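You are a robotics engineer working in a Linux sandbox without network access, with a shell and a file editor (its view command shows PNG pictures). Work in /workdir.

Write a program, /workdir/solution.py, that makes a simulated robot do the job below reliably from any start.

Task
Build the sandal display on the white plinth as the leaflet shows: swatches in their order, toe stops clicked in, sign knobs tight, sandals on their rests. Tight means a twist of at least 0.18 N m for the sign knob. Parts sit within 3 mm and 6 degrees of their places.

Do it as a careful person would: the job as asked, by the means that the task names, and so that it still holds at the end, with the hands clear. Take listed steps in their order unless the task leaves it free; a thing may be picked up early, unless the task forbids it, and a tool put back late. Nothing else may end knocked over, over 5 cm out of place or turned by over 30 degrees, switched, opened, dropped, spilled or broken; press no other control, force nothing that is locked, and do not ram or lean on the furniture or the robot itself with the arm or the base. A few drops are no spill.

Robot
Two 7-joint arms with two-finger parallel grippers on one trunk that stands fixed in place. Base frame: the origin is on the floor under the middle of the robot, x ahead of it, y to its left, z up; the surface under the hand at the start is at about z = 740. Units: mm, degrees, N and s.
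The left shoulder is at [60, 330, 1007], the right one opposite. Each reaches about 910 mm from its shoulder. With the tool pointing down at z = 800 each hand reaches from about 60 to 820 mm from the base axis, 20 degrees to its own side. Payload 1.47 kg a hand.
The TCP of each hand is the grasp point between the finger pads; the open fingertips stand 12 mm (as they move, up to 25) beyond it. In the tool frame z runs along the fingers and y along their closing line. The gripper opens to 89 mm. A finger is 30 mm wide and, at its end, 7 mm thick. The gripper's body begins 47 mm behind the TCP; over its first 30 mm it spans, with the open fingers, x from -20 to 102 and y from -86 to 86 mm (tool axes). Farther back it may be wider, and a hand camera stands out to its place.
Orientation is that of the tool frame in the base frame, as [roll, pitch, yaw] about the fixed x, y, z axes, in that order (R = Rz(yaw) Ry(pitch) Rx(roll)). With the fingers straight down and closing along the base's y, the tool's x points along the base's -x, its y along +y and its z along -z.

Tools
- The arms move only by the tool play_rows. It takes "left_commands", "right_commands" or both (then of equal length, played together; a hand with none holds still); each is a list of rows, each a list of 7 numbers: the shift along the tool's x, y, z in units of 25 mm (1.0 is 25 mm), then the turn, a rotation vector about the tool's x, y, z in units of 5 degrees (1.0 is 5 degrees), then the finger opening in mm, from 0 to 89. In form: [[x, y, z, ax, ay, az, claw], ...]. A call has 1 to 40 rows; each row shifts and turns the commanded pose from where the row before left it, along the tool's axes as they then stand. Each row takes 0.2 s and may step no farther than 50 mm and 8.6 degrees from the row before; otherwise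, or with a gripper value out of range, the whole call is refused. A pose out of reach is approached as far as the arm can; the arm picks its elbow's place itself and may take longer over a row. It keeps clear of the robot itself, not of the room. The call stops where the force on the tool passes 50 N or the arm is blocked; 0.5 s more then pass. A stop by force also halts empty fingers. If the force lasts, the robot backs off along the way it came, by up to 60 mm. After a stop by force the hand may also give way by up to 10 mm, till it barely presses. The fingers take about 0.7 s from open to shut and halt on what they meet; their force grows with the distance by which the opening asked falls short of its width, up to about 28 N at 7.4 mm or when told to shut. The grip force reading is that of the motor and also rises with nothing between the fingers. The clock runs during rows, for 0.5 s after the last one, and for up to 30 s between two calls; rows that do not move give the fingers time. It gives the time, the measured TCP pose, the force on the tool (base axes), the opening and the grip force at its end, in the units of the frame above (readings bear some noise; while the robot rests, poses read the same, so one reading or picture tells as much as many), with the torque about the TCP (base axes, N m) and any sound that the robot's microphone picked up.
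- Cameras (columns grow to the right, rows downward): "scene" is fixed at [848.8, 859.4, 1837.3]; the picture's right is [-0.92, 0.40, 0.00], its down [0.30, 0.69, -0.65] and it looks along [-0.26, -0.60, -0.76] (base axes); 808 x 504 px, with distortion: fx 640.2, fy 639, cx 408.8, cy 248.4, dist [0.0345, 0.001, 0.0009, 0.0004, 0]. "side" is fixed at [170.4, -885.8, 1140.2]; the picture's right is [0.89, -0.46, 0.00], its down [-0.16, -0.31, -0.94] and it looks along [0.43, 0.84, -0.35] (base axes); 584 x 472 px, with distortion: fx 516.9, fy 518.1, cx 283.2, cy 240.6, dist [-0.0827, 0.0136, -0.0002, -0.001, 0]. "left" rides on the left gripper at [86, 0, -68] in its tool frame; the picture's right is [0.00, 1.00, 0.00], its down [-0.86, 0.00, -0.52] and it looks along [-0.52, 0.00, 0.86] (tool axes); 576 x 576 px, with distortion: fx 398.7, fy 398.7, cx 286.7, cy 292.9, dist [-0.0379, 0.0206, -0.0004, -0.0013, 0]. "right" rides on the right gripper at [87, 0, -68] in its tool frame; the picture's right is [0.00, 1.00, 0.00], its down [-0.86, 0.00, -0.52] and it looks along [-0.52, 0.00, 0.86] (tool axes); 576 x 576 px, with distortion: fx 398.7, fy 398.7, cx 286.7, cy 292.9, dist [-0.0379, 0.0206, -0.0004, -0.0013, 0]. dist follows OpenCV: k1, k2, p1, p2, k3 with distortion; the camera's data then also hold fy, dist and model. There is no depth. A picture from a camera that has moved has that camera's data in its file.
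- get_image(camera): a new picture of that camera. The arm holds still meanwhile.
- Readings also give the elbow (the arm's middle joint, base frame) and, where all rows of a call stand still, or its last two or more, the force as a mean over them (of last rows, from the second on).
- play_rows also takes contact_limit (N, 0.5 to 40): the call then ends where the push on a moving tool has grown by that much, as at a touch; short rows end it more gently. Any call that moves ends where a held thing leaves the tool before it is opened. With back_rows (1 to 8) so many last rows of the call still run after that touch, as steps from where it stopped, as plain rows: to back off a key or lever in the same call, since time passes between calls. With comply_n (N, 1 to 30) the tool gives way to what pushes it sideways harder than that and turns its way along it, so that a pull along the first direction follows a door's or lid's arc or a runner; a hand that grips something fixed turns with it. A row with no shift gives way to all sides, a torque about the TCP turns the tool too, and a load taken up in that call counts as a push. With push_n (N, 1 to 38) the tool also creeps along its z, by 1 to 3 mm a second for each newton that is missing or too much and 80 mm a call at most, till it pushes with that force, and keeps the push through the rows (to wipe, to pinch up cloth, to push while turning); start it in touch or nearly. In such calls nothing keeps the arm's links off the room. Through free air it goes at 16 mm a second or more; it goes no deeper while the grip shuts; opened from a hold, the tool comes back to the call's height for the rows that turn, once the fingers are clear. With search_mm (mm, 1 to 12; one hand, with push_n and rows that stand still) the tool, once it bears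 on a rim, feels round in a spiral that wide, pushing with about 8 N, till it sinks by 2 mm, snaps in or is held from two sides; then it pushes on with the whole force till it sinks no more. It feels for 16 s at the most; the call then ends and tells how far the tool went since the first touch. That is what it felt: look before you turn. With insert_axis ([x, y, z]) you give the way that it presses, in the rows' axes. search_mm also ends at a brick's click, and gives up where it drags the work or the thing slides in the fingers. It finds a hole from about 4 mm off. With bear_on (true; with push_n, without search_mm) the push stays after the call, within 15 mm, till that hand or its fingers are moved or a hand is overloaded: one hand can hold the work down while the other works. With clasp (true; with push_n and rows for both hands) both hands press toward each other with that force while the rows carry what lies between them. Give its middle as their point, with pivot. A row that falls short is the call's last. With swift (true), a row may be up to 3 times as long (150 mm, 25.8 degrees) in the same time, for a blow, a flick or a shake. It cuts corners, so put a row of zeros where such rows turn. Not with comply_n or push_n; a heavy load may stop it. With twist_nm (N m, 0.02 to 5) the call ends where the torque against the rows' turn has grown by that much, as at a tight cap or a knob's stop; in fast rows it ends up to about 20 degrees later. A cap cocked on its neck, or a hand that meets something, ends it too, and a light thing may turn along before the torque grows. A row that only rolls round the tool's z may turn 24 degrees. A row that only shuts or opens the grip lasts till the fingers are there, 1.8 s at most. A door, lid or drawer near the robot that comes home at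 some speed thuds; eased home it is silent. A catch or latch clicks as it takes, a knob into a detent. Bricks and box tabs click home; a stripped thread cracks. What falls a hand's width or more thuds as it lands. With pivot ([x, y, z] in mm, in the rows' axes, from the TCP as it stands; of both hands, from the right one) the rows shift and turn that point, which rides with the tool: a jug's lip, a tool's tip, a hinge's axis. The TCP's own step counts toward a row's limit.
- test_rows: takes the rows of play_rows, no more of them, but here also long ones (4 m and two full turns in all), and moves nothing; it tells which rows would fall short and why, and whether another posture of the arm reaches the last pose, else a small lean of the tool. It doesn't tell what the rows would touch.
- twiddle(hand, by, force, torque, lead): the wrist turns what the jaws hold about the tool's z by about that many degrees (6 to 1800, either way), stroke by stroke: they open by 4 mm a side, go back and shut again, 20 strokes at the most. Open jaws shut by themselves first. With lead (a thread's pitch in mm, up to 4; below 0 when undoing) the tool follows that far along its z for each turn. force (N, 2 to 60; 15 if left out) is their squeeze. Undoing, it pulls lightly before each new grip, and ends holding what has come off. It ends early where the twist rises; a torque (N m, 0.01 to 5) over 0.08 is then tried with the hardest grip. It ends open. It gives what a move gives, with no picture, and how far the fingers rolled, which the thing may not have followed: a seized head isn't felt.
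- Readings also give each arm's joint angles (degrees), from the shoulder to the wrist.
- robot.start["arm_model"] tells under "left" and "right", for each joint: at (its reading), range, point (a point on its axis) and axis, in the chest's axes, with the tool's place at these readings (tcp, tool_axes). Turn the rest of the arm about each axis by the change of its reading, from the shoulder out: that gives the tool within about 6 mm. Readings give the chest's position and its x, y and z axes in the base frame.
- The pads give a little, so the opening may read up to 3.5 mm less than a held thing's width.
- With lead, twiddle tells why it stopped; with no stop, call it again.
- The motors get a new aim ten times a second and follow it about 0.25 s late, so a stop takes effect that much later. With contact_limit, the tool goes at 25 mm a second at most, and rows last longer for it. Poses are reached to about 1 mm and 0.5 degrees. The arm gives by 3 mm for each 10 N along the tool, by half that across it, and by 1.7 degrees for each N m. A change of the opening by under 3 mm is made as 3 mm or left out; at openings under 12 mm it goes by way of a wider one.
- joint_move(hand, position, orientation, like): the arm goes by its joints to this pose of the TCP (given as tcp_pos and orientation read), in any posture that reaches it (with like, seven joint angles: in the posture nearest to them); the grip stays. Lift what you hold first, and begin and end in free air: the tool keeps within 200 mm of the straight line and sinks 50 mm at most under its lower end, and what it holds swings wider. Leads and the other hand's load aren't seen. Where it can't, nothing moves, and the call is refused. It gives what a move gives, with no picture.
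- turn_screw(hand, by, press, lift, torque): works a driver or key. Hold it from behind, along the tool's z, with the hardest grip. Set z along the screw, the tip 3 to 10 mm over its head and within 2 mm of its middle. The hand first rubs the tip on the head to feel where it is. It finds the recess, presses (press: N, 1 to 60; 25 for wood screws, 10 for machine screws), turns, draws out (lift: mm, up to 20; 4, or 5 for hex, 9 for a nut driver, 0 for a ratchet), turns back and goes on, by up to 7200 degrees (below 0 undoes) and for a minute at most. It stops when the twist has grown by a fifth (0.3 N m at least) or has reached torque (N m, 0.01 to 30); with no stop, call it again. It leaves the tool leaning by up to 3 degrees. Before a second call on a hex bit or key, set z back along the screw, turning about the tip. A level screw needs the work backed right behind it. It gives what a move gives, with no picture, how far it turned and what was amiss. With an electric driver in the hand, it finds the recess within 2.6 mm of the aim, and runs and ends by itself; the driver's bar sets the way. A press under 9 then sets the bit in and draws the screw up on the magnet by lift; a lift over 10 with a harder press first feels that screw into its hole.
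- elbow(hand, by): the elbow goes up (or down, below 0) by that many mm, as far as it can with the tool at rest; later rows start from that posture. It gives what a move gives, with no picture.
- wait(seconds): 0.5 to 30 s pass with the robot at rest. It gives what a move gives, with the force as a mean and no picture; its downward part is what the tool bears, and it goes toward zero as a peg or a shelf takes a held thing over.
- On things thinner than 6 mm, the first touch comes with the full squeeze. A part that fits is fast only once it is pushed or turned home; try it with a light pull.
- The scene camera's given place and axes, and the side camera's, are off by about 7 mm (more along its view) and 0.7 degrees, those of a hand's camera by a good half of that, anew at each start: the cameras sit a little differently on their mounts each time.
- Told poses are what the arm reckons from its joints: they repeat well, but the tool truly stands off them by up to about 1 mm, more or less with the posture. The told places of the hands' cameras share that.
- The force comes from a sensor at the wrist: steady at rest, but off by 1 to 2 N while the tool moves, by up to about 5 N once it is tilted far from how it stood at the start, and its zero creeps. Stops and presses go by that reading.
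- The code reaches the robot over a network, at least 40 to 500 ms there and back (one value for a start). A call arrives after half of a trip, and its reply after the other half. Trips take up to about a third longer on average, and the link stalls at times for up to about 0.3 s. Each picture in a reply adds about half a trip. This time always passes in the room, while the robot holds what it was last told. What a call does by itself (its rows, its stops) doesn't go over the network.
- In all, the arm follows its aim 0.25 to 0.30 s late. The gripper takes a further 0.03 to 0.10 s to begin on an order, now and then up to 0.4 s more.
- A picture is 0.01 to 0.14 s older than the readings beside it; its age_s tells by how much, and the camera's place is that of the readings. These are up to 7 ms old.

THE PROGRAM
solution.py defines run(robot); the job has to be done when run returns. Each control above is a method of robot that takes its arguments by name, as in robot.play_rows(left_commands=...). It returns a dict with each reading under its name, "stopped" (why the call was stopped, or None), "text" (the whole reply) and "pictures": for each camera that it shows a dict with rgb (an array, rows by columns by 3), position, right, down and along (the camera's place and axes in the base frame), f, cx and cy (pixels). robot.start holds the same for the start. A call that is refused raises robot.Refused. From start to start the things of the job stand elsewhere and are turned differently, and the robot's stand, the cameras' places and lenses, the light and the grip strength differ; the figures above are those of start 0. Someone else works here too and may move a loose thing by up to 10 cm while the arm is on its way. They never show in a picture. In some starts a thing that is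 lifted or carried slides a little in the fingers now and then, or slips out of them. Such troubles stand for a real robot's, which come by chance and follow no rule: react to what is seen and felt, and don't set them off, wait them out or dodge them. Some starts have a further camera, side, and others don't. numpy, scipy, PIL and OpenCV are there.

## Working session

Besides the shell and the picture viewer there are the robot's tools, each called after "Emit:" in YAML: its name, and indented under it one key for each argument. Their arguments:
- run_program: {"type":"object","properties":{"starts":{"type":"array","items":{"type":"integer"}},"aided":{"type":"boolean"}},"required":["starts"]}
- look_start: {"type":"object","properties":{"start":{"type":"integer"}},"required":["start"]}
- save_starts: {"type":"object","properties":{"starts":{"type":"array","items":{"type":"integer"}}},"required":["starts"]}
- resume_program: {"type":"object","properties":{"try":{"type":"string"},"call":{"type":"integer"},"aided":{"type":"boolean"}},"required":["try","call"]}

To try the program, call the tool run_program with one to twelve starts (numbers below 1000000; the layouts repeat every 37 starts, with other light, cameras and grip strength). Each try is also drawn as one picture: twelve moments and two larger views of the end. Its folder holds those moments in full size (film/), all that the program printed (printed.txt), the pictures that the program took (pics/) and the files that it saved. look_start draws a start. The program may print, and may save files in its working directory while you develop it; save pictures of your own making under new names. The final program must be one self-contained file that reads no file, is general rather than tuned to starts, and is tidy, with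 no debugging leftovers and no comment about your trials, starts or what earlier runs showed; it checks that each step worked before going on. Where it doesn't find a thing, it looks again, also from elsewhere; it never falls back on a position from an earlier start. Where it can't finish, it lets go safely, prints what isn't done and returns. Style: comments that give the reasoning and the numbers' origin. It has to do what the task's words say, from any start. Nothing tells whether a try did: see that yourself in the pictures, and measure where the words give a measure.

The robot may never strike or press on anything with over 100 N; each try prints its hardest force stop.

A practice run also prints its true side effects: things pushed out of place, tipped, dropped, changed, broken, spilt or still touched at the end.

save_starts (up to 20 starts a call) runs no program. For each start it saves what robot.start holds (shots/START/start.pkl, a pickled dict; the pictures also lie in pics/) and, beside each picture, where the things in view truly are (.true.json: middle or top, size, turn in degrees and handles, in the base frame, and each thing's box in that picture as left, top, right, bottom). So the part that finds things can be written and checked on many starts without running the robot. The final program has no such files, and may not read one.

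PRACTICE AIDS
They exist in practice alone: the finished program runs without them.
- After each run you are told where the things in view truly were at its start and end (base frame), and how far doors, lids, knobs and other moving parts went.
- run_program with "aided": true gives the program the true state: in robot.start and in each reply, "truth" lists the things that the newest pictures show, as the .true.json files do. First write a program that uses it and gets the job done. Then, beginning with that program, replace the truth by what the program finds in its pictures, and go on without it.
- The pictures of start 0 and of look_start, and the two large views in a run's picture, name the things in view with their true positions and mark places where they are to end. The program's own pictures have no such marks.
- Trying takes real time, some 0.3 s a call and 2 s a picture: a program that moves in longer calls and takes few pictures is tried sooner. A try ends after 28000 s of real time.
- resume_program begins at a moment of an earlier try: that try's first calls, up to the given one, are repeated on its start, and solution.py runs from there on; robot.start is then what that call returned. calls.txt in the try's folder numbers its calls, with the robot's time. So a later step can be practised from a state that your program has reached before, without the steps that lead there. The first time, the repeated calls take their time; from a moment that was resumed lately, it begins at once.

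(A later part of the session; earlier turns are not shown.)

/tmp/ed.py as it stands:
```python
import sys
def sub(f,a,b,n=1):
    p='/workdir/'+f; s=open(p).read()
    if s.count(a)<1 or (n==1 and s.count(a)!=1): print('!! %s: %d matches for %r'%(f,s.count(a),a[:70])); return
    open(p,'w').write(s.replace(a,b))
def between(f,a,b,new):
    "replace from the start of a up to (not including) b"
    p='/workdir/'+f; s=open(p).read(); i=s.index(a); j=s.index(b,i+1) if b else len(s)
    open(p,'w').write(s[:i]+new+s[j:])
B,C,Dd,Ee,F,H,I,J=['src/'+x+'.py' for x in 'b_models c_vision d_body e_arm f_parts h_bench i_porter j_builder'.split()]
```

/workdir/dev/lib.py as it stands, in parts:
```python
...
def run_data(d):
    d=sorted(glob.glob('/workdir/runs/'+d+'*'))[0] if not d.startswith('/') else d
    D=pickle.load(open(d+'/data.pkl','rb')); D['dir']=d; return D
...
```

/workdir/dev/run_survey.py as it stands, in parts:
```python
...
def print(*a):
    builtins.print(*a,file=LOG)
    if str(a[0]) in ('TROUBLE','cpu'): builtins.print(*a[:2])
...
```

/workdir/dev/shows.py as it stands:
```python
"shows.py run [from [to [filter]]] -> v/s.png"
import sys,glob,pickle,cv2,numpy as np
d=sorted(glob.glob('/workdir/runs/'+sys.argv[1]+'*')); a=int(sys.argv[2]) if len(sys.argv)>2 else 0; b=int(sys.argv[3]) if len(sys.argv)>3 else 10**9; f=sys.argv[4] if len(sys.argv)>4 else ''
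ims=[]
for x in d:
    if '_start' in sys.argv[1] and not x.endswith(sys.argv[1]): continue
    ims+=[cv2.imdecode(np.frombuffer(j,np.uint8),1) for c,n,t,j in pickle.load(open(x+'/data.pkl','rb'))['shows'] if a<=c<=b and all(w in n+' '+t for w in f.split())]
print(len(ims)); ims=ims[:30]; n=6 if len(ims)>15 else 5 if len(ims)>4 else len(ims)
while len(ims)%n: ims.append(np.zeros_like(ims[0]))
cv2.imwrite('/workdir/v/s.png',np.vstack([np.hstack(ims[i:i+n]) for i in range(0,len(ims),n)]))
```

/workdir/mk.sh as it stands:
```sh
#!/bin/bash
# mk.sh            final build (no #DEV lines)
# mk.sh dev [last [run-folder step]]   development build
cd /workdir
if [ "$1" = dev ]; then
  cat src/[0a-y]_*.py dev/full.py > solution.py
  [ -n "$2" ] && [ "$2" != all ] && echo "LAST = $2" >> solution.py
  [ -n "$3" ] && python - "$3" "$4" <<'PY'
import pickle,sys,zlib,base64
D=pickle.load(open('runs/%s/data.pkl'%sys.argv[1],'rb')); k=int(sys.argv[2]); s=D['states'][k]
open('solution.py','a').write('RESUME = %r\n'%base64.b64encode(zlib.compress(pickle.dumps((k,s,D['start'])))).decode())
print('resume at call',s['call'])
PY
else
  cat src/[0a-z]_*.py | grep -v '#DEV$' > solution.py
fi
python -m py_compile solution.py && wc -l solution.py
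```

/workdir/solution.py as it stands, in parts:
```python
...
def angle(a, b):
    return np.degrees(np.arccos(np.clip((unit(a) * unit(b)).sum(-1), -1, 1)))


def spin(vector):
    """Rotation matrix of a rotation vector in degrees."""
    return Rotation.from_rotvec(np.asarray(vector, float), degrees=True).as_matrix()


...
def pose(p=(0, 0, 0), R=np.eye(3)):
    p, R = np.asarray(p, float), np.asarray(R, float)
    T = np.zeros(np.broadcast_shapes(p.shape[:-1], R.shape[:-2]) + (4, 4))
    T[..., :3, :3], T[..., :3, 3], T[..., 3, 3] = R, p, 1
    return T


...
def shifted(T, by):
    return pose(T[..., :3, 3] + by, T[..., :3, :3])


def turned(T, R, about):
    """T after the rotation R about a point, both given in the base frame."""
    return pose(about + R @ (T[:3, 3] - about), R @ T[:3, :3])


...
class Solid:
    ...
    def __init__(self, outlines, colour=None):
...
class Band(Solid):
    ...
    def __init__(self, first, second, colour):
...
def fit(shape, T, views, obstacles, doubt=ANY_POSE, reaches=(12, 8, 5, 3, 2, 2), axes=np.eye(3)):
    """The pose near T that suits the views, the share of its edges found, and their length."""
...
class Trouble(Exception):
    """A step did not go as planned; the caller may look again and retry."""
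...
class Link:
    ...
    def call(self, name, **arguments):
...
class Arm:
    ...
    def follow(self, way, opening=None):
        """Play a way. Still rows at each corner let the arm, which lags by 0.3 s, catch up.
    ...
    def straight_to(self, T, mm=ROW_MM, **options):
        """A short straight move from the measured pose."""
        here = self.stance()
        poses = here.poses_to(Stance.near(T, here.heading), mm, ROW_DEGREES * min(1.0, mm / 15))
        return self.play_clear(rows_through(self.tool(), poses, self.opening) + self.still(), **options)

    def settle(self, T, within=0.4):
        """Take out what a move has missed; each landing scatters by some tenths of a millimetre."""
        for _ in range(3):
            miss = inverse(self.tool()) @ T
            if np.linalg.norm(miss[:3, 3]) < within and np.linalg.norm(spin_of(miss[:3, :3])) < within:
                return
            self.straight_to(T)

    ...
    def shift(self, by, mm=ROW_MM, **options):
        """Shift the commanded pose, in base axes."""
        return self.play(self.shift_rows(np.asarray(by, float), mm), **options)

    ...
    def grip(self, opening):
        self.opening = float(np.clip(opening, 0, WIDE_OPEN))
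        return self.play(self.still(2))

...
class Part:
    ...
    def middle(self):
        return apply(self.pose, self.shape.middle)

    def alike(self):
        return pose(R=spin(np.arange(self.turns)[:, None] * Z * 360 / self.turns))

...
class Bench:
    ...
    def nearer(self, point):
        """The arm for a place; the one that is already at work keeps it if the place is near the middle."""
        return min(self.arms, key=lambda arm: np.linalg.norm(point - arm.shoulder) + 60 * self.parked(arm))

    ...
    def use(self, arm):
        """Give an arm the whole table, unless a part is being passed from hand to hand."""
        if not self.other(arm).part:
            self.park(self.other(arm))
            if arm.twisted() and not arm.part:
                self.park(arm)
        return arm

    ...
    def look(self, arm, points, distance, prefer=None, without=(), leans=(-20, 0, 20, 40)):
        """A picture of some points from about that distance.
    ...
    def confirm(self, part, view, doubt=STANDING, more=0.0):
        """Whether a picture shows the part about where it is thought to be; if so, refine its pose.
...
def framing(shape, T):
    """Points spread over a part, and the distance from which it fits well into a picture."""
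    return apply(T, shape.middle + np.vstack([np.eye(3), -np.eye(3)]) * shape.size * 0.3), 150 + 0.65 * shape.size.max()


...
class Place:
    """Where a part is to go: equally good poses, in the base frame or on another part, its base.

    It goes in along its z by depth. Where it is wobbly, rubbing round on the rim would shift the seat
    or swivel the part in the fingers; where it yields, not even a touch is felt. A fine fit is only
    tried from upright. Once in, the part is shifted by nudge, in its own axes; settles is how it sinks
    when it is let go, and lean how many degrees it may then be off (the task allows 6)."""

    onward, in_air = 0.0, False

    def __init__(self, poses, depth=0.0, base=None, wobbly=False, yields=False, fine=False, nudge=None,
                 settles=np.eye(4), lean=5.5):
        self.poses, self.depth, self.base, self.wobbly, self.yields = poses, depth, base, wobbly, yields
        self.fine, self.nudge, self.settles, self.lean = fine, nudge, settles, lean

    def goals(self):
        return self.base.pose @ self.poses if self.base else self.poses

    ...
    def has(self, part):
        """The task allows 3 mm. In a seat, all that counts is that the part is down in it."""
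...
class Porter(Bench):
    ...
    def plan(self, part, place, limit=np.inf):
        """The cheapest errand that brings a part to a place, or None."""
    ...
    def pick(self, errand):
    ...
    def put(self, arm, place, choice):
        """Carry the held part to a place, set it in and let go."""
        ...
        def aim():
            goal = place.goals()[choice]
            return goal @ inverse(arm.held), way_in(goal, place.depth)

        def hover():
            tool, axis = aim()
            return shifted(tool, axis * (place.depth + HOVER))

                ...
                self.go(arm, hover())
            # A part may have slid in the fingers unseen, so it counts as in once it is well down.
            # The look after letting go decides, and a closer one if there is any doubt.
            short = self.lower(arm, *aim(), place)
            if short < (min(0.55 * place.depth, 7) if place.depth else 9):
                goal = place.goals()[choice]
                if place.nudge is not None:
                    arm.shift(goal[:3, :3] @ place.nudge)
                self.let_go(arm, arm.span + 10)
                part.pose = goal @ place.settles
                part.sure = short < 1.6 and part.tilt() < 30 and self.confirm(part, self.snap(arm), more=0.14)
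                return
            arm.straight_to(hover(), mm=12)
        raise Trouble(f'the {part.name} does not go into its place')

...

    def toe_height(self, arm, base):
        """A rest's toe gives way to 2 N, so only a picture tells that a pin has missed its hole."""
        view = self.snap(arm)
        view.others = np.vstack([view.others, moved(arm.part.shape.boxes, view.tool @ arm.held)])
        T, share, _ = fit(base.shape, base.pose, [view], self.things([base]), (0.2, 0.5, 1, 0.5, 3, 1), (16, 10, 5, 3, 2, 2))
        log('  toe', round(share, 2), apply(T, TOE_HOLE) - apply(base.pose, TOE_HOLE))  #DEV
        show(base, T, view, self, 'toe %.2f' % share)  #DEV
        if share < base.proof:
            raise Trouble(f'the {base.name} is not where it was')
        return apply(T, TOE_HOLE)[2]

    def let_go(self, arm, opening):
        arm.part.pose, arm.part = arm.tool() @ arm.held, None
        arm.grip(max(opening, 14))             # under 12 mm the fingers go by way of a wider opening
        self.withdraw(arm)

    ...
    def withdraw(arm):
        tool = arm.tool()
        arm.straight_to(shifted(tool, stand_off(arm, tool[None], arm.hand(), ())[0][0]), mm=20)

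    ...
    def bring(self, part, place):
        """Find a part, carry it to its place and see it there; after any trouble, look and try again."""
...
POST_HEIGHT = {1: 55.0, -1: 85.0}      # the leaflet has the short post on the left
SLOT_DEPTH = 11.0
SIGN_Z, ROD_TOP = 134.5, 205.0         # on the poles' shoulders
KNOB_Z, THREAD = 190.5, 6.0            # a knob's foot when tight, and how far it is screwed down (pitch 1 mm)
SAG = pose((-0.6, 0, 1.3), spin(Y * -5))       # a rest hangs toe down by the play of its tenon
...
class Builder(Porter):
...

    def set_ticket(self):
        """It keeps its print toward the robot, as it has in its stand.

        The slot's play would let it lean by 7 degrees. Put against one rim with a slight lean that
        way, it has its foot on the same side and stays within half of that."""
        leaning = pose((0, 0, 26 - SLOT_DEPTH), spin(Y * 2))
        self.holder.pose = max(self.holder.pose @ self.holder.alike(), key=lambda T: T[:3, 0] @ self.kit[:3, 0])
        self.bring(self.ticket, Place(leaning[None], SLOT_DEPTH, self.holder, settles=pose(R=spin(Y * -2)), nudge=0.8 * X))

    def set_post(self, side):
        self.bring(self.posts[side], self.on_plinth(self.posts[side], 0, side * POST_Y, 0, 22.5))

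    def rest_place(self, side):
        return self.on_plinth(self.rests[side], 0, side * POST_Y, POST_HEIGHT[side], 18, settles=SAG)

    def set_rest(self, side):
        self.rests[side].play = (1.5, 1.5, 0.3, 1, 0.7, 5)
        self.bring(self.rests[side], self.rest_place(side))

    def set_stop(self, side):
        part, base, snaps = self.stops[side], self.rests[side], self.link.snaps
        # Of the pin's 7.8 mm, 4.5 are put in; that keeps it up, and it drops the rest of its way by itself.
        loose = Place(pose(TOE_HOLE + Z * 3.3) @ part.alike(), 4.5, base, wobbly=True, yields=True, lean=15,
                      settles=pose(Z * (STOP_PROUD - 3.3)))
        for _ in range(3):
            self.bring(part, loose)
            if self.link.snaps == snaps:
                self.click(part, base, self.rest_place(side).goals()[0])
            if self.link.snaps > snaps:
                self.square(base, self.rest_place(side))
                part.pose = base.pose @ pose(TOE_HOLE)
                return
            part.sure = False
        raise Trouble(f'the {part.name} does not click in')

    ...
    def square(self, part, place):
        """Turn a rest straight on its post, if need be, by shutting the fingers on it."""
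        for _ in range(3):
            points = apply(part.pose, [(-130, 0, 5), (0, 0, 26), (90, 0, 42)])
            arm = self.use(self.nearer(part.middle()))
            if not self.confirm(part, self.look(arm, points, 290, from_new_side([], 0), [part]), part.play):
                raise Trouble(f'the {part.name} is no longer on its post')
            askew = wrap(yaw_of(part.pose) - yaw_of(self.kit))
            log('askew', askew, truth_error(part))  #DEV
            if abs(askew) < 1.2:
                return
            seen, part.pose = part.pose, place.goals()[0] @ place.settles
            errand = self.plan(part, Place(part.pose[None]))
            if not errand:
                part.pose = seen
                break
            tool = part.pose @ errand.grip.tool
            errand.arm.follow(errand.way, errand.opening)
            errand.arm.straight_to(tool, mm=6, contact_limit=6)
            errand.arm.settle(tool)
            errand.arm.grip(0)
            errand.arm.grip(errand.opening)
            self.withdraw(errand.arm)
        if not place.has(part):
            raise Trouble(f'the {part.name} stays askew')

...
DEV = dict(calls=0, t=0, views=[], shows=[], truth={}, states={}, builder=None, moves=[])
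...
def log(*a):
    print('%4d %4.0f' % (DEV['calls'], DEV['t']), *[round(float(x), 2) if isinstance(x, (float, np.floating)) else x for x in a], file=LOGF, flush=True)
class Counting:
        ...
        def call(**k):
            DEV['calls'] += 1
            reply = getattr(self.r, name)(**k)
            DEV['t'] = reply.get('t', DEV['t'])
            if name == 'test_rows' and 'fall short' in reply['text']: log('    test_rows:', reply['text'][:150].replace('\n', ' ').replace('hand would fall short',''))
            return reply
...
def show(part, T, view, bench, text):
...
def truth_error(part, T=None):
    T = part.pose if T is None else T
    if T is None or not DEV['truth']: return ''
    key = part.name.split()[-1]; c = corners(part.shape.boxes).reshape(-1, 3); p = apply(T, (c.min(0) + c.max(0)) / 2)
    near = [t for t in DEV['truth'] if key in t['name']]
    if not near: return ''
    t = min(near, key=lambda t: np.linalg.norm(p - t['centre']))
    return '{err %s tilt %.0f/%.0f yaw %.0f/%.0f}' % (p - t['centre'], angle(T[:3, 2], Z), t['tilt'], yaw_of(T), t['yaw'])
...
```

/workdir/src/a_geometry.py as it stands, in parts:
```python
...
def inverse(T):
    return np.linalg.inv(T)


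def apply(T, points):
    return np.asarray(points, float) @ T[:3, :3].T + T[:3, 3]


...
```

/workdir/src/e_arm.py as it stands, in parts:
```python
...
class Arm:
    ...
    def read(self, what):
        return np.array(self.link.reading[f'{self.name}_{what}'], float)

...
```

```bash
cd /workdir; cat > /tmp/last.py <<'EOF'
exec(open('/workdir/dev/lib.py').read())
for run in sys.argv[1:]:
    D=run_data(run); kit=D['final']['kit']; last={}
    for v in D['views']:
        for t in v['truth'] or []:
            c=apply(inverse(kit),np.array(t['centre']))
            if abs(c[1])<150: last[(t['name'],c[1]>0 if any(k in t['name'] for k in ('rest','pole','sandal')) else 0)]=(v['call'],c.round(1),t['tilt'],t['yaw'])
    print(run, ' | '.join('%s %s t%d y%d'%(k[0].split()[-1],x[1],x[2],x[3]) for k,x in sorted(last.items()) if 'swatch' not in k[0]))
EOF
python /tmp/last.py 032_start281 032_start283 032_start293 032_start294 032_start277 032_start272; awk '/===== 7/,/===== 8/' runs/032_start281/log.txt | cut -c1-200;  awk '/===== 7/,/===== 8/' runs/032_start283/log.txt | cut -c1-200; python dev/shows.py 032_start281 255 280
```

```text
032_start281 sandal [ -7.9 -49.2 137.6] t15 y-180 | sandal [ -5.9  48.8 107.5] t15 y180 | sign [140.1   0.8 163.7] t0 y-90 | ticket [-129.8 -113.3   28.5] t7 y-89 | post [ -0.8 -50.2  52.6] t2 y90 | rest [-23.8 -50.2 104.5] t5 y-180 | rest [-22.8  49.8  74.5] t5 y180 | post [-0.8 49.7 37.5] t2 y90 | pole [ 139.2 -118.2  102.7] t0 y87 | pole [139.1 117.8 102.6] t0 y88 | holder [-131.8 -114.3    5.5] t0 y-89
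032_start283 sandal [ -8.1 -50.  137.5] t15 y180 | sandal [ -7.2  50.  107.4] t15 y180 | sign [137.9   0.2 163.5] t0 y-90 | ticket [-130.  -114.2   28.6] t7 y-90 | post [ -1.1 -50.   52.5] t2 y90 | rest [-24.1 -50.  104.5] t5 y-180 | rest [-23.2  51.   74.4] t5 y180 | post [-1.2 50.  37.4] t2 y90 | pole [ 139.  -117.9  102.5] t0 y87 | pole [138.7 118.1 102.4] t0 y89 | holder [-131.  -114.2    5.6] t0 y-90
032_start293 sandal [ -8.  -49.4 137.3] t15 y-179 | sandal [ -6.1  47.6 107.3] t15 y179 | sign [140.    0.6 163.3] t0 y90 | ticket [-130.  -114.5   28.3] t4 y-90 | post [ -2.  -50.4  52.3] t2 y90 | rest [-24.  -50.4 104.3] t5 y180 | rest [-23.1  49.6  74.3] t5 y180 | post [-1.  49.6 37.3] t2 y90 | pole [ 139.  -117.4  102.3] t0 y88 | pole [138.9 117.6 102.3] t0 y88 | holder [-132.  -114.5    5.3] t0 y90
032_start294 sandal [ -7.9 -50.7 137.5] t15 y-180 | sandal [ -6.9  49.3 107.5] t15 y180 | sign [140.1   1.3 163.5] t0 y-90 | ticket [-129.9 -112.7   28.4] t7 y-90 | post [ -0.9 -49.7  52.5] t2 y90 | rest [-23.9 -50.7 104.5] t5 y180 | rest [-22.9  51.3  74.5] t5 y180 | post [-0.9 51.3 37.5] t2 y90 | pole [ 139.1 -117.7  102.5] t0 y88 | pole [139.1 118.3 102.6] t0 y88 | holder [-131.9 -112.7    5.4] t0 y-90
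032_start277 sandal [ -7.3 -49.3 137.2] t15 y-180 | sandal [ -6.3  47.8 107.2] t15 y180 | sign [139.7  -0.3 163.2] t0 y90 | ticket [-130.3 -115.2   28.2] t6 y-90 | post [ -2.3 -50.2  52.2] t2 y90 | rest [-24.3 -50.2 104.2] t5 y180 | rest [-23.3  49.8  74.2] t5 y-180 | post [-1.3 49.8 37.2] t2 y90 | pole [ 138.7 -118.2  102.1] t0 y87 | pole [138.7 117.8 102.2] t0 y88 | holder [-132.3 -114.2    5.2] t0 y-90
032_start272 sandal [ -6.6 -49.3 137.3] t15 y-179 | sandal [ -5.6  50.8 107.4] t15 y179 | sign [140.4  -1.2 163.4] t0 y90 | ticket [-131.5 -115.2   28.2] t0 y-90 | post [ -1.6 -51.2  52.3] t2 y90 | rest [-23.6 -50.3 104.3] t5 y180 | rest [-22.6  48.8  74.4] t5 y180 | post [-0.6 48.8 37.4] t2 y90 | pole [ 139.5 -120.2  102.3] t0 y87 | pole [139.3 116.8 102.5] t0 y-2 | holder [-132.5 -114.2    5.2] t0 y90
 256  420 ===== 7 ticket
 256  420 miss ticket 520.3 -20.0 3.9 {err [-1.2 -0.7 -0.4] tilt 4/4 yaw -0/-90}
 257  420 plan ticket left 1.0 grip 2 [ 0.   4.3 50.3] 10 open 18.0 headings -97 -101 way True
 260  424 confirm ticket 0.52 267.56 [ 0.6 -0.1  0. ] [-0.   0.2 -0.8]
 263  430 gripped ticket 1.5 2 {err [-0.6 -0.8 -0.4] tilt 4/4 yaw -1/-90}
 267  435 in hand ticket 0.59 0.66 107 sunk -4.0 -1.2 {err [ 0.6 -1.1 -0.6] tilt 2/2 yaw 1/-89} {err [-0.3 -1.   3.4] tilt 3/2 yaw 0/-89}
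 267  435 confirm ticket holder 0.63 297.4 [ 0.  -0.1  0. ] [-0.   0.   0.1]
 271  441   touch 5.0 of 11.0 [ 0.4 -0.3  5. ] [-0.1  0.3  0.2]
 272  443   seated -0.2 [-0.1 -0.1 -0.2] [-0.3  0.4  1. ]
 276  447 confirm ticket 0.5 176.33 [1.5 0.3 0. ] [-0.1  0.  -2.3]
 283  455 examine ticket [('ticket', 0.54, 3)]
 283  455 located ticket (array([-130.7, -112.9,   26.2]), 2.6, 0.7, '{err [ 0.1  0.4 -2.3] tilt 3/7 yaw 1/-89}')
 283  455 miss ticket 2.4 -1.9 2.8 {err [ 0.1  0.4 -2.3] tilt 3/7 yaw 1/-89}
 283  455 ===== 8 left post
 309  507 ===== 7 ticket
 309  507 miss ticket 521.5 -20.0 3.9 {err [-0.4 -0.8 -0.3] tilt 4/3 yaw -0/-90}
 312  511 plan ticket left 5.1 grip 2 [ 0.   0.  50.6] 0 open 18.0 headings -89 -92 way True
 315  515 confirm ticket 0.64 193.39 [0.9 0.5 0. ] [ 0.  -0.9 -0.5]
 318  520 gripped ticket 1.7 2 {err [ 0.1 -0.3 -0.3] tilt 3/3 yaw -1/-90}
 322  525 in hand ticket 0.73 0.76 127 sunk -1.3 -0.0 {err [ 0.4 -0.4 -0.2] tilt 2/2 yaw -0/-90} {err [ 0.3 -0.4  1.1] tilt 2/2 yaw -0/-90}
 322  525 confirm ticket holder 0.78 438.54 [-0.2 -0.1  0. ] [ 0.   0.  -0.1]
 327  532   touch 11.1 of 11.0 [ 0.8 -0.3 11.1] [ 0.4  0.  -0.1]
 328  534   give 0.7 [-0.6 -0.2  0.7]
 328  534   seated 0.7 [-0.6 -0.2  0.7] [ 0.4 -0.2  0. ]
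 332  537 confirm ticket 0.59 193.22 [2.3 0.4 0. ] [-0.2 -0.8 -4.6]
 332  537 miss ticket 2.1 0.0 4.7 {err [ 0.6  0.6 -0.3] tilt 1/7 yaw -5/-90}
 332  537 ===== 8 left post
5
```

View /workdir/v/s.png

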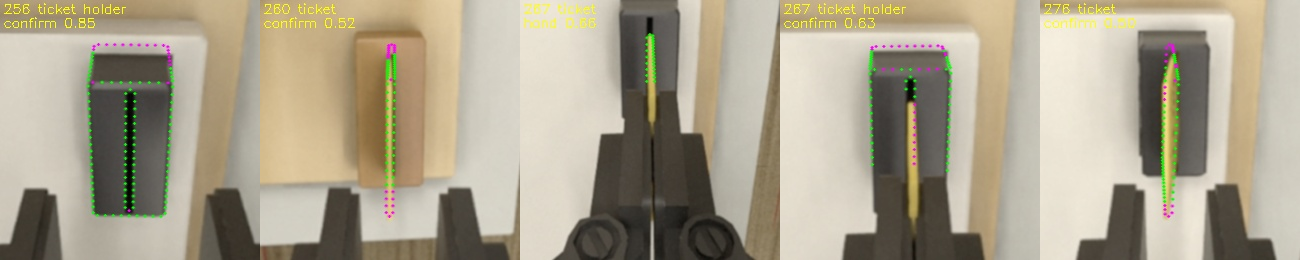

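```bash
cd /workdir; cat > /tmp/e10.py <<'EOF'
exec(open('/tmp/ed.py').read())
between(I,'''    tried from upright. Once in,''','''    onward, in_air = 0.0''','''    tried from upright. settles is how the part sinks when it is let go, and lean how many degrees it
    may then be off (the task allows 6)."""

''')
sub(I,'''    def __init__(self, poses, depth=0.0, base=None, wobbly=False, yields=False, fine=False, nudge=None,
                 settles=np.eye(4), lean=5.5):''','''    def __init__(self, poses, depth=0.0, base=None, wobbly=False, yields=False, fine=False, settles=np.eye(4), lean=5.5):''')
sub(I,'self.fine, self.nudge, self.settles, self.lean = fine, nudge, settles, lean','self.fine, self.settles, self.lean = fine, settles, lean')
sub(I,'''                goal = place.goals()[choice]
                if place.nudge is not None:
                    arm.shift(goal[:3, :3] @ place.nudge)
                self.let_go(arm, arm.span + 10)
                part.pose = goal @ place.settles
''','''                self.let_go(arm, arm.span + 10)
                part.pose = place.goals()[choice] @ place.settles
''')
sub(I,'''    def toe_height(self''','''    def pinch(self, part, T):
        """Shut the fingers on a part as if it were at that pose, which sets it straight in its seat."""
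        seen, part.pose = part.pose, T
        errand = self.plan(part, Place(T[None]))
        if not errand:
            part.pose = seen
            return False
        arm, tool = errand.arm, part.pose @ errand.grip.tool
        arm.follow(errand.way, errand.opening)
        arm.straight_to(tool, mm=6, contact_limit=6)
        arm.settle(tool)
        arm.grip(0)
        arm.grip(errand.opening)
        self.withdraw(arm)
        return True

    def toe_height(self''')
between(J,'    def set_ticket(self):','    def set_post(self','''    def set_ticket(self):
        """It keeps its print toward the robot, as it has in its stand."""
        self.holder.pose = max(self.holder.pose @ self.holder.alike(), key=lambda T: T[:3, 0] @ self.kit[:3, 0])
        self.bring(self.ticket, Place(IN_SLOT[None], SLOT_DEPTH, self.holder, lean=9))
        self.right_ticket()

    def ticket_lean(self):
        """How many degrees the ticket leans away from the robot, by a look along its slot."""
        ticket, holder = self.ticket, self.holder
        view = self.look(self.use(self.nearer(ticket.middle())), *framing(ticket.shape, ticket.pose),
                         lambda sight, tools: 40 * np.abs(sight @ holder.pose[:3, 0]) + 0.1 * angle(sight, -Z), [ticket, holder])
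        self.confirm(holder, view, holder.play)
        upright, things = holder.pose @ IN_SLOT, self.things([ticket])
        starts = [turned(upright, spin(upright[:3, 1] * lean), apply(upright, Z * SLOT_DEPTH / 2)) for lean in (0, 3.5, -3.5, 7, -7)]
        T, share, _ = max((fit(ticket.shape, T, [view], things, (0.4, 1.5, 0.2, 0.2, 1.5, 0.5), (5, 3, 2, 2)) for T in starts),
                          key=lambda result: result[1])
        lean = np.degrees(apply(inverse(upright) @ T, Z * 42)[0] / (42 - SLOT_DEPTH / 2))
        log('ticket lean', lean, share, truth_error(ticket, T))  #DEV
        show(ticket, T, view, self, 'lean %.1f' % lean)  #DEV
        if share < 0.3:
            raise Trouble('the ticket is not in its holder')
        return lean

    def right_ticket(self):
        """The slot's play lets the ticket lean by 7 degrees, to which any lean creeps; upright, it stands by itself."""
        for _ in range(6):
            lean = self.ticket_lean()
            # A leaning ticket has its foot at the far side of the slot.
            if abs(lean) < 2.5 or not self.pinch(self.ticket, self.holder.pose @ shifted(IN_SLOT, X * -0.07 * lean)):
                break
        if abs(lean) > 5.5:
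            raise Trouble('the ticket does not stay upright')

''')
between(J,'''            if abs(askew) < 1.2:
''','''        if not place.has(part):
            raise Trouble(f'the {part.name} stays askew')''','''            if abs(askew) < 1.2 or not self.pinch(part, place.goals()[0] @ place.settles):
                break
''')
sub(J,'SLOT_DEPTH = 11.0\n','SLOT_DEPTH = 11.0\nIN_SLOT = pose(Z * (26 - SLOT_DEPTH))\n')
EOF
python /tmp/e10.py; ./mk.sh dev 8 032_start281 7; cat >> solution.py <<'EOF'
_set = Builder.set_ticket
def set_ticket(self):
    for k in range(7):
        _set(self)
        self.link.call('wait', seconds=20); self.ticket_lean()
        # take it out and put it in again
        place = Place(IN_SLOT[None], SLOT_DEPTH, self.holder, lean=9); log('--- again')
        e = self.plan(self.ticket, place); self.pick(e); self.put(e.arm, place, e.choice)
Builder.set_ticket = set_ticket
EOF
```

```text
resume at call 256
3038 solution.py
```

Emit:
resume_program:
  try: "032_start281"
  call: 256
  aided: true

```text
start 281: the program ran to its end; ended at 928 s after 302 calls; force stops 0; side effects: none; picture: runs/036_start281/film.png
truly, at the start (base frame, mm): yellow leather swatch middle [603.0, -95.0, 761.0], turned 90.0 degrees; black leather swatch middle [570.0, -253.0, 761.0], turned -26.0 degrees; green leather swatch middle [622.0, -359.0, 752.0], turned -9.0 degrees; red leather swatch middle [632.0, -199.0, 761.0], turned 141.0 degrees; blue leather swatch middle [404.0, -376.0, 752.0], turned -153.0 degrees; ticket holder middle [302.0, -310.0, 762.0], turned -90.0 degrees; display ticket middle [303.0, 502.0, 773.0], turned -90.0 degrees; short post middle [465.0, 505.0, 787.0], turned 90.0 degrees; shoe rest middle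 [414.0, 420.0, 781.0], turned -180.0 degrees; sign pole middle [520.0, 505.0, 853.0], turned 90.0 degrees; chalk two-strap sandal middle [415.0, 315.0, 774.0], turned -180.0 degrees; long post middle [465.0, -315.0, 802.0], turned 90.0 degrees; shoe rest middle [414.0, -230.0, 781.0], turned -180.0 degrees; sign pole middle [520.0, -315.0, 853.0], turned 90.0 degrees; chalk two-strap sandal middle [415.0, -125.0, 774.0], turned -180.0 degrees; display sign middle [603.0, 400.0, 777.0], turned -90.0 degrees
truly, at the end (base frame, mm): yellow leather swatch middle [320.0, 218.0, 769.0], turned 95.0 degrees; black leather swatch middle [367.0, 217.0, 769.0], turned -28.0 degrees; green leather swatch middle [412.0, 218.0, 769.0], turned 0.0 degrees; red leather swatch middle [458.0, 217.0, 769.0], turned 145.0 degrees; blue leather swatch middle [505.0, 218.0, 769.0], turned -142.0 degrees; ticket holder middle [313.0, -19.0, 770.0], turned -90.0 degrees; display ticket middle [315.0, -18.0, 793.0], turned -90.0 degrees; short post middle [465.0, 505.0, 787.0], turned 90.0 degrees; shoe rest middle [414.0, 420.0, 781.0], turned -180.0 degrees; sign pole middle [520.0, 505.0, 853.0], turned 90.0 degrees; chalk two-strap sandal middle [415.0, 315.0, 774.0], turned -180.0 degrees; long post middle [465.0, -315.0, 802.0], turned 90.0 degrees; shoe rest middle [414.0, -230.0, 781.0], turned -180.0 degrees; sign pole middle [520.0, -315.0, 853.0], turned 90.0 degrees; chalk two-strap sandal middle [415.0, -125.0, 774.0], turned -180.0 degrees; display sign middle [603.0, 400.0, 777.0], turned -90.0 degrees
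DONE cpu 10 t 927 calls 558
```

```bash
cd /workdir; grep "lean\|again\|touch\|seated\|give\|TROUBLE\|plan" runs/036_start281/log.txt | cut -c1-170 | head -90
```

```text
 257    0 plan ticket left 0.9 grip 2 [ 0.   4.3 50.3] 10 open 18.0 headings -97 -99 way True
 274  446   touch 10.7 of 11.0 [ 0.1 -0.2 10.7] [-0.8  0.5  1. ]
 275  447   give 4.8 [ 0.4 -0.3  4.8]
 276  449   seated -0.2 [ 0.2  0.  -0.2] [ 0.  -0.3  0.9]
 289  464 ticket lean -0.72 0.34 {err [-0.2  0.4 -0.4] tilt 0/0 yaw 1/-89}
 293  487 ticket lean -0.71 0.33 {err [-0.2  0.4 -0.4] tilt 0/0 yaw 0/-89}
 293  487 --- again
 294  487 plan ticket left 0.0 grip 2 [ 0.   0.  50.6] 0 open 18.0 headings -89 -90 way True
 308  504   touch 9.9 of 11.0 [ 0.2 -0.5  9.9] [-0.3  0.4  0.5]
 309  505   give 9.8 [ 0.3 -1.1  9.8]
 310  510     > play_rows stopped in row 4 (left hand): it sank and bears again, or is held from two sides; the commanded pose is now the measured one ['the left tool wen
 310  510   seated -1.3 [ 2.   1.9 -1.3] [-0.2  0.2  1. ]
 316  516 ticket lean 3.43 0.4 {err [-1.   0.2 -0.4] tilt 4/3 yaw 0/-90}
 317  516 plan ticket left 0.0 grip 2 [ 0.   0.  50.6] 0 open 18.0 headings -90 -90 way True
 329  533 ticket lean 4.91 0.53 {err [-0.1  0.2 -0.4] tilt 5/5 yaw 0/-90}
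 330  533 plan ticket left 0.0 grip 2 [ 0.   0.  50.6] 0 open 18.0 headings -90 -90 way True
 340  547 ticket lean 5.55 0.53 {err [-0.4  0.2 -0.5] tilt 5/6 yaw -0/-90}
 341  547 plan ticket left 0.0 grip 2 [ 0.   0.  50.6] 0 open 18.0 headings -90 -90 way True
 351  561 ticket lean -6.42 0.55 {err [-0.3  0.3 -0.5] tilt 6/7 yaw 0/-90}
 352  561 plan ticket left 0.0 grip 2 [ 0.   0.  50.6] 0 open 18.0 headings -90 -90 way True
 364  577 ticket lean -2.28 0.44 {err [-0.6  0.  -0.4] tilt 2/1 yaw 0/-90}
 368  600 ticket lean -2.24 0.41 {err [-0.4 -0.2 -0.3] tilt 2/1 yaw 0/-90}
 368  600 --- again
 369  600 plan ticket left 0.0 grip 2 [ 0.   0.  50.6] 0 open 18.0 headings -90 -90 way True
 384  618   touch 10.7 of 11.0 [-0.1 -0.1 10.7] [-0.1  0.4  0.6]
 385  619   give 10.6 [ 0.1 -0.6 10.6]
 386  624     > play_rows stopped in row 4 (left hand): it sank and bears again, or is held from two sides; the commanded pose is now the measured one ['the left tool wen
 386  624   seated -0.3 [ 2.3  1.5 -0.3] [-0.4 -0.5  0.8]
 398  638 ticket lean -6.39 0.55 {err [-0.5  0.1 -0.5] tilt 6/7 yaw 0/-90}
 399  638 plan ticket left 0.0 grip 2 [ 0.   0.  50.6] 0 open 18.0 headings -90 -90 way True
 411  654 ticket lean -1.22 0.35 {err [-0.  -0.2 -0.4] tilt 1/0 yaw 0/-90}
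 415  677 ticket lean -1.0 0.34 {err [ 0.2 -0.4 -0.3] tilt 1/0 yaw 0/-90}
 415  677 --- again
 416  677 plan ticket left 0.0 grip 2 [ 0.   0.  50.6] 0 open 18.0 headings -90 -90 way True
 428  692   touch 10.4 of 11.0 [-0.1 -0.3 10.4] [0.3 0.5 0.8]
 429  694   give 10.1 [ 0.2 -1.1 10.1]
 430  699     > play_rows stopped in row 4 (left hand): it sank and bears again, or is held from two sides; the commanded pose is now the measured one ['the left tool wen
 430  699   seated -0.8 [ 2.2  1.8 -0.8] [-0.4 -0.6  0.3]
 442  713 ticket lean 0.7 0.42 {err [-0.7 -0.3 -0.3] tilt 1/0 yaw 0/-90}
 446  735 ticket lean 0.66 0.36 {err [-0.8 -0.2 -0.3] tilt 1/0 yaw 0/-90}
 446  735 --- again
 447  735 plan ticket left 0.0 grip 2 [ 0.   0.  50.6] 0 open 18.0 headings -90 -90 way True
 462  754   touch 10.2 of 11.0 [-0.2 -1.4 10.2] [-0.2  0.5  0.8]
 463  755   give 10.0 [-0.1 -1.4 10. ]
 464  760     > play_rows stopped in row 4 (left hand): it sank and bears again, or is held from two sides; the commanded pose is now the measured one ['the left tool wen
 464  760   seated -0.9 [ 1.5  1.7 -1. ] [-0.4  0.6  1.1]
 470  766 ticket lean 0.5 0.35 {err [-0.7  0.1 -0.3] tilt 1/0 yaw 0/-90}
 474  789 ticket lean 0.41 0.39 {err [-0.9 -0.3 -0.3] tilt 1/0 yaw -0/-90}
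 474  789 --- again
 475  789 plan ticket left 0.0 grip 2 [ 0.   0.  50.6] 0 open 18.0 headings -90 -90 way True
 491  808   touch 10.9 of 11.0 [ 0.1 -0.8 10.9] [0.  0.3 0.1]
 492  809   give 10.7 [ 0.  -0.4 10.7]
 493  813     > play_rows stopped in row 4 (left hand): it sank and bears again, or is held from two sides; the commanded pose is now the measured one ['the left tool wen
 493  813   seated -0.2 [ 0.9  0.8 -0.2] [0.  0.1 0.5]
 505  827 ticket lean 0.91 0.43 {err [ 0.9  0.6 -0.3] tilt 1/0 yaw 0/-90}
 509  849 ticket lean -1.31 0.35 {err [-0.   1.  -0.3] tilt 1/0 yaw 0/-90}
 509  849 --- again
 510  849 plan ticket left 0.0 grip 2 [ 0.   0.  50.6] 0 open 18.0 headings -90 -90 way True
 523  865   touch 9.8 of 11.0 [ 0.7 -0.2  9.8] [-0.2  0.2  0.2]
 524  866   give -0.8 [ 0.6 -0.6 -0.8]
 524  866   seated -0.8 [ 0.6 -0.6 -0.8] [0.  1.  5.1]
 536  881 ticket lean -1.19 0.36 {err [-0.2  0.9 -0.3] tilt 0/0 yaw 1/-89}
 540  903 ticket lean 1.07 0.4 {err [ 0.9  0.9 -0.3] tilt 1/0 yaw 0/-89}
 540  903 --- again
 541  903 plan ticket left 0.0 grip 2 [ 0.   0.  50.6] 0 open 18.0 headings -89 -90 way True
 553  918   touch 10.2 of 11.0 [-0.2  0.  10.2] [-0.3 -0.2  0.7]
 554  920   give 10.2 [-0.1 -0.5 10.2]
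 555  924     > play_rows stopped in row 4 (left hand): it sank and bears again, or is held from two sides; the commanded pose is now the measured one ['the left tool wen
 555  924   seated -0.5 [ 0.7  3.1 -0.5] [0.4 0.3 0.4]
```

```bash
cd /workdir; wc -l src/*; cat mk.sh; cat /tmp/ed.py
```

```text
   152 src/a_geometry.py
   268 src/b_models.py
   340 src/c_vision.py
   133 src/d_body.py
   349 src/e_arm.py
   392 src/f_parts.py
   436 src/h_bench.py
   550 src/i_porter.py
   320 src/j_builder.py
    14 src/z_run.py
  2954 total
#!/bin/bash
# mk.sh            final build (no #DEV lines)
# mk.sh dev [last [run-folder step]]   development build
cd /workdir
if [ "$1" = dev ]; then
  cat src/[0a-y]_*.py dev/full.py > solution.py
  [ -n "$2" ] && [ "$2" != all ] && echo "LAST = $2" >> solution.py
  [ -n "$3" ] && python - "$3" "$4" <<'PY'
import pickle,sys,zlib,base64
D=pickle.load(open('runs/%s/data.pkl'%sys.argv[1],'rb')); k=int(sys.argv[2]); s=D['states'][k]
open('solution.py','a').write('RESUME = %r\n'%base64.b64encode(zlib.compress(pickle.dumps((k,s,D['start'])))).decode())
print('resume at call',s['call'])
PY
else
  cat src/[0a-z]_*.py | grep -v '#DEV$' > solution.py
fi
python -m py_compile solution.py && wc -l solution.py
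import sys
def sub(f,a,b,n=1):
    p='/workdir/'+f; s=open(p).read()
    if s.count(a)<1 or (n==1 and s.count(a)!=1): print('!! %s: %d matches for %r'%(f,s.count(a),a[:70])); return
    open(p,'w').write(s.replace(a,b))
def between(f,a,b,new):
    "replace from the start of a up to (not including) b"
    p='/workdir/'+f; s=open(p).read(); i=s.index(a); j=s.index(b,i+1) if b else len(s)
    open(p,'w').write(s[:i]+new+s[j:])
B,C,Dd,Ee,F,H,I,J=['src/'+x+'.py' for x in 'b_models c_vision d_body e_arm f_parts h_bench i_porter j_builder'.split()]
```

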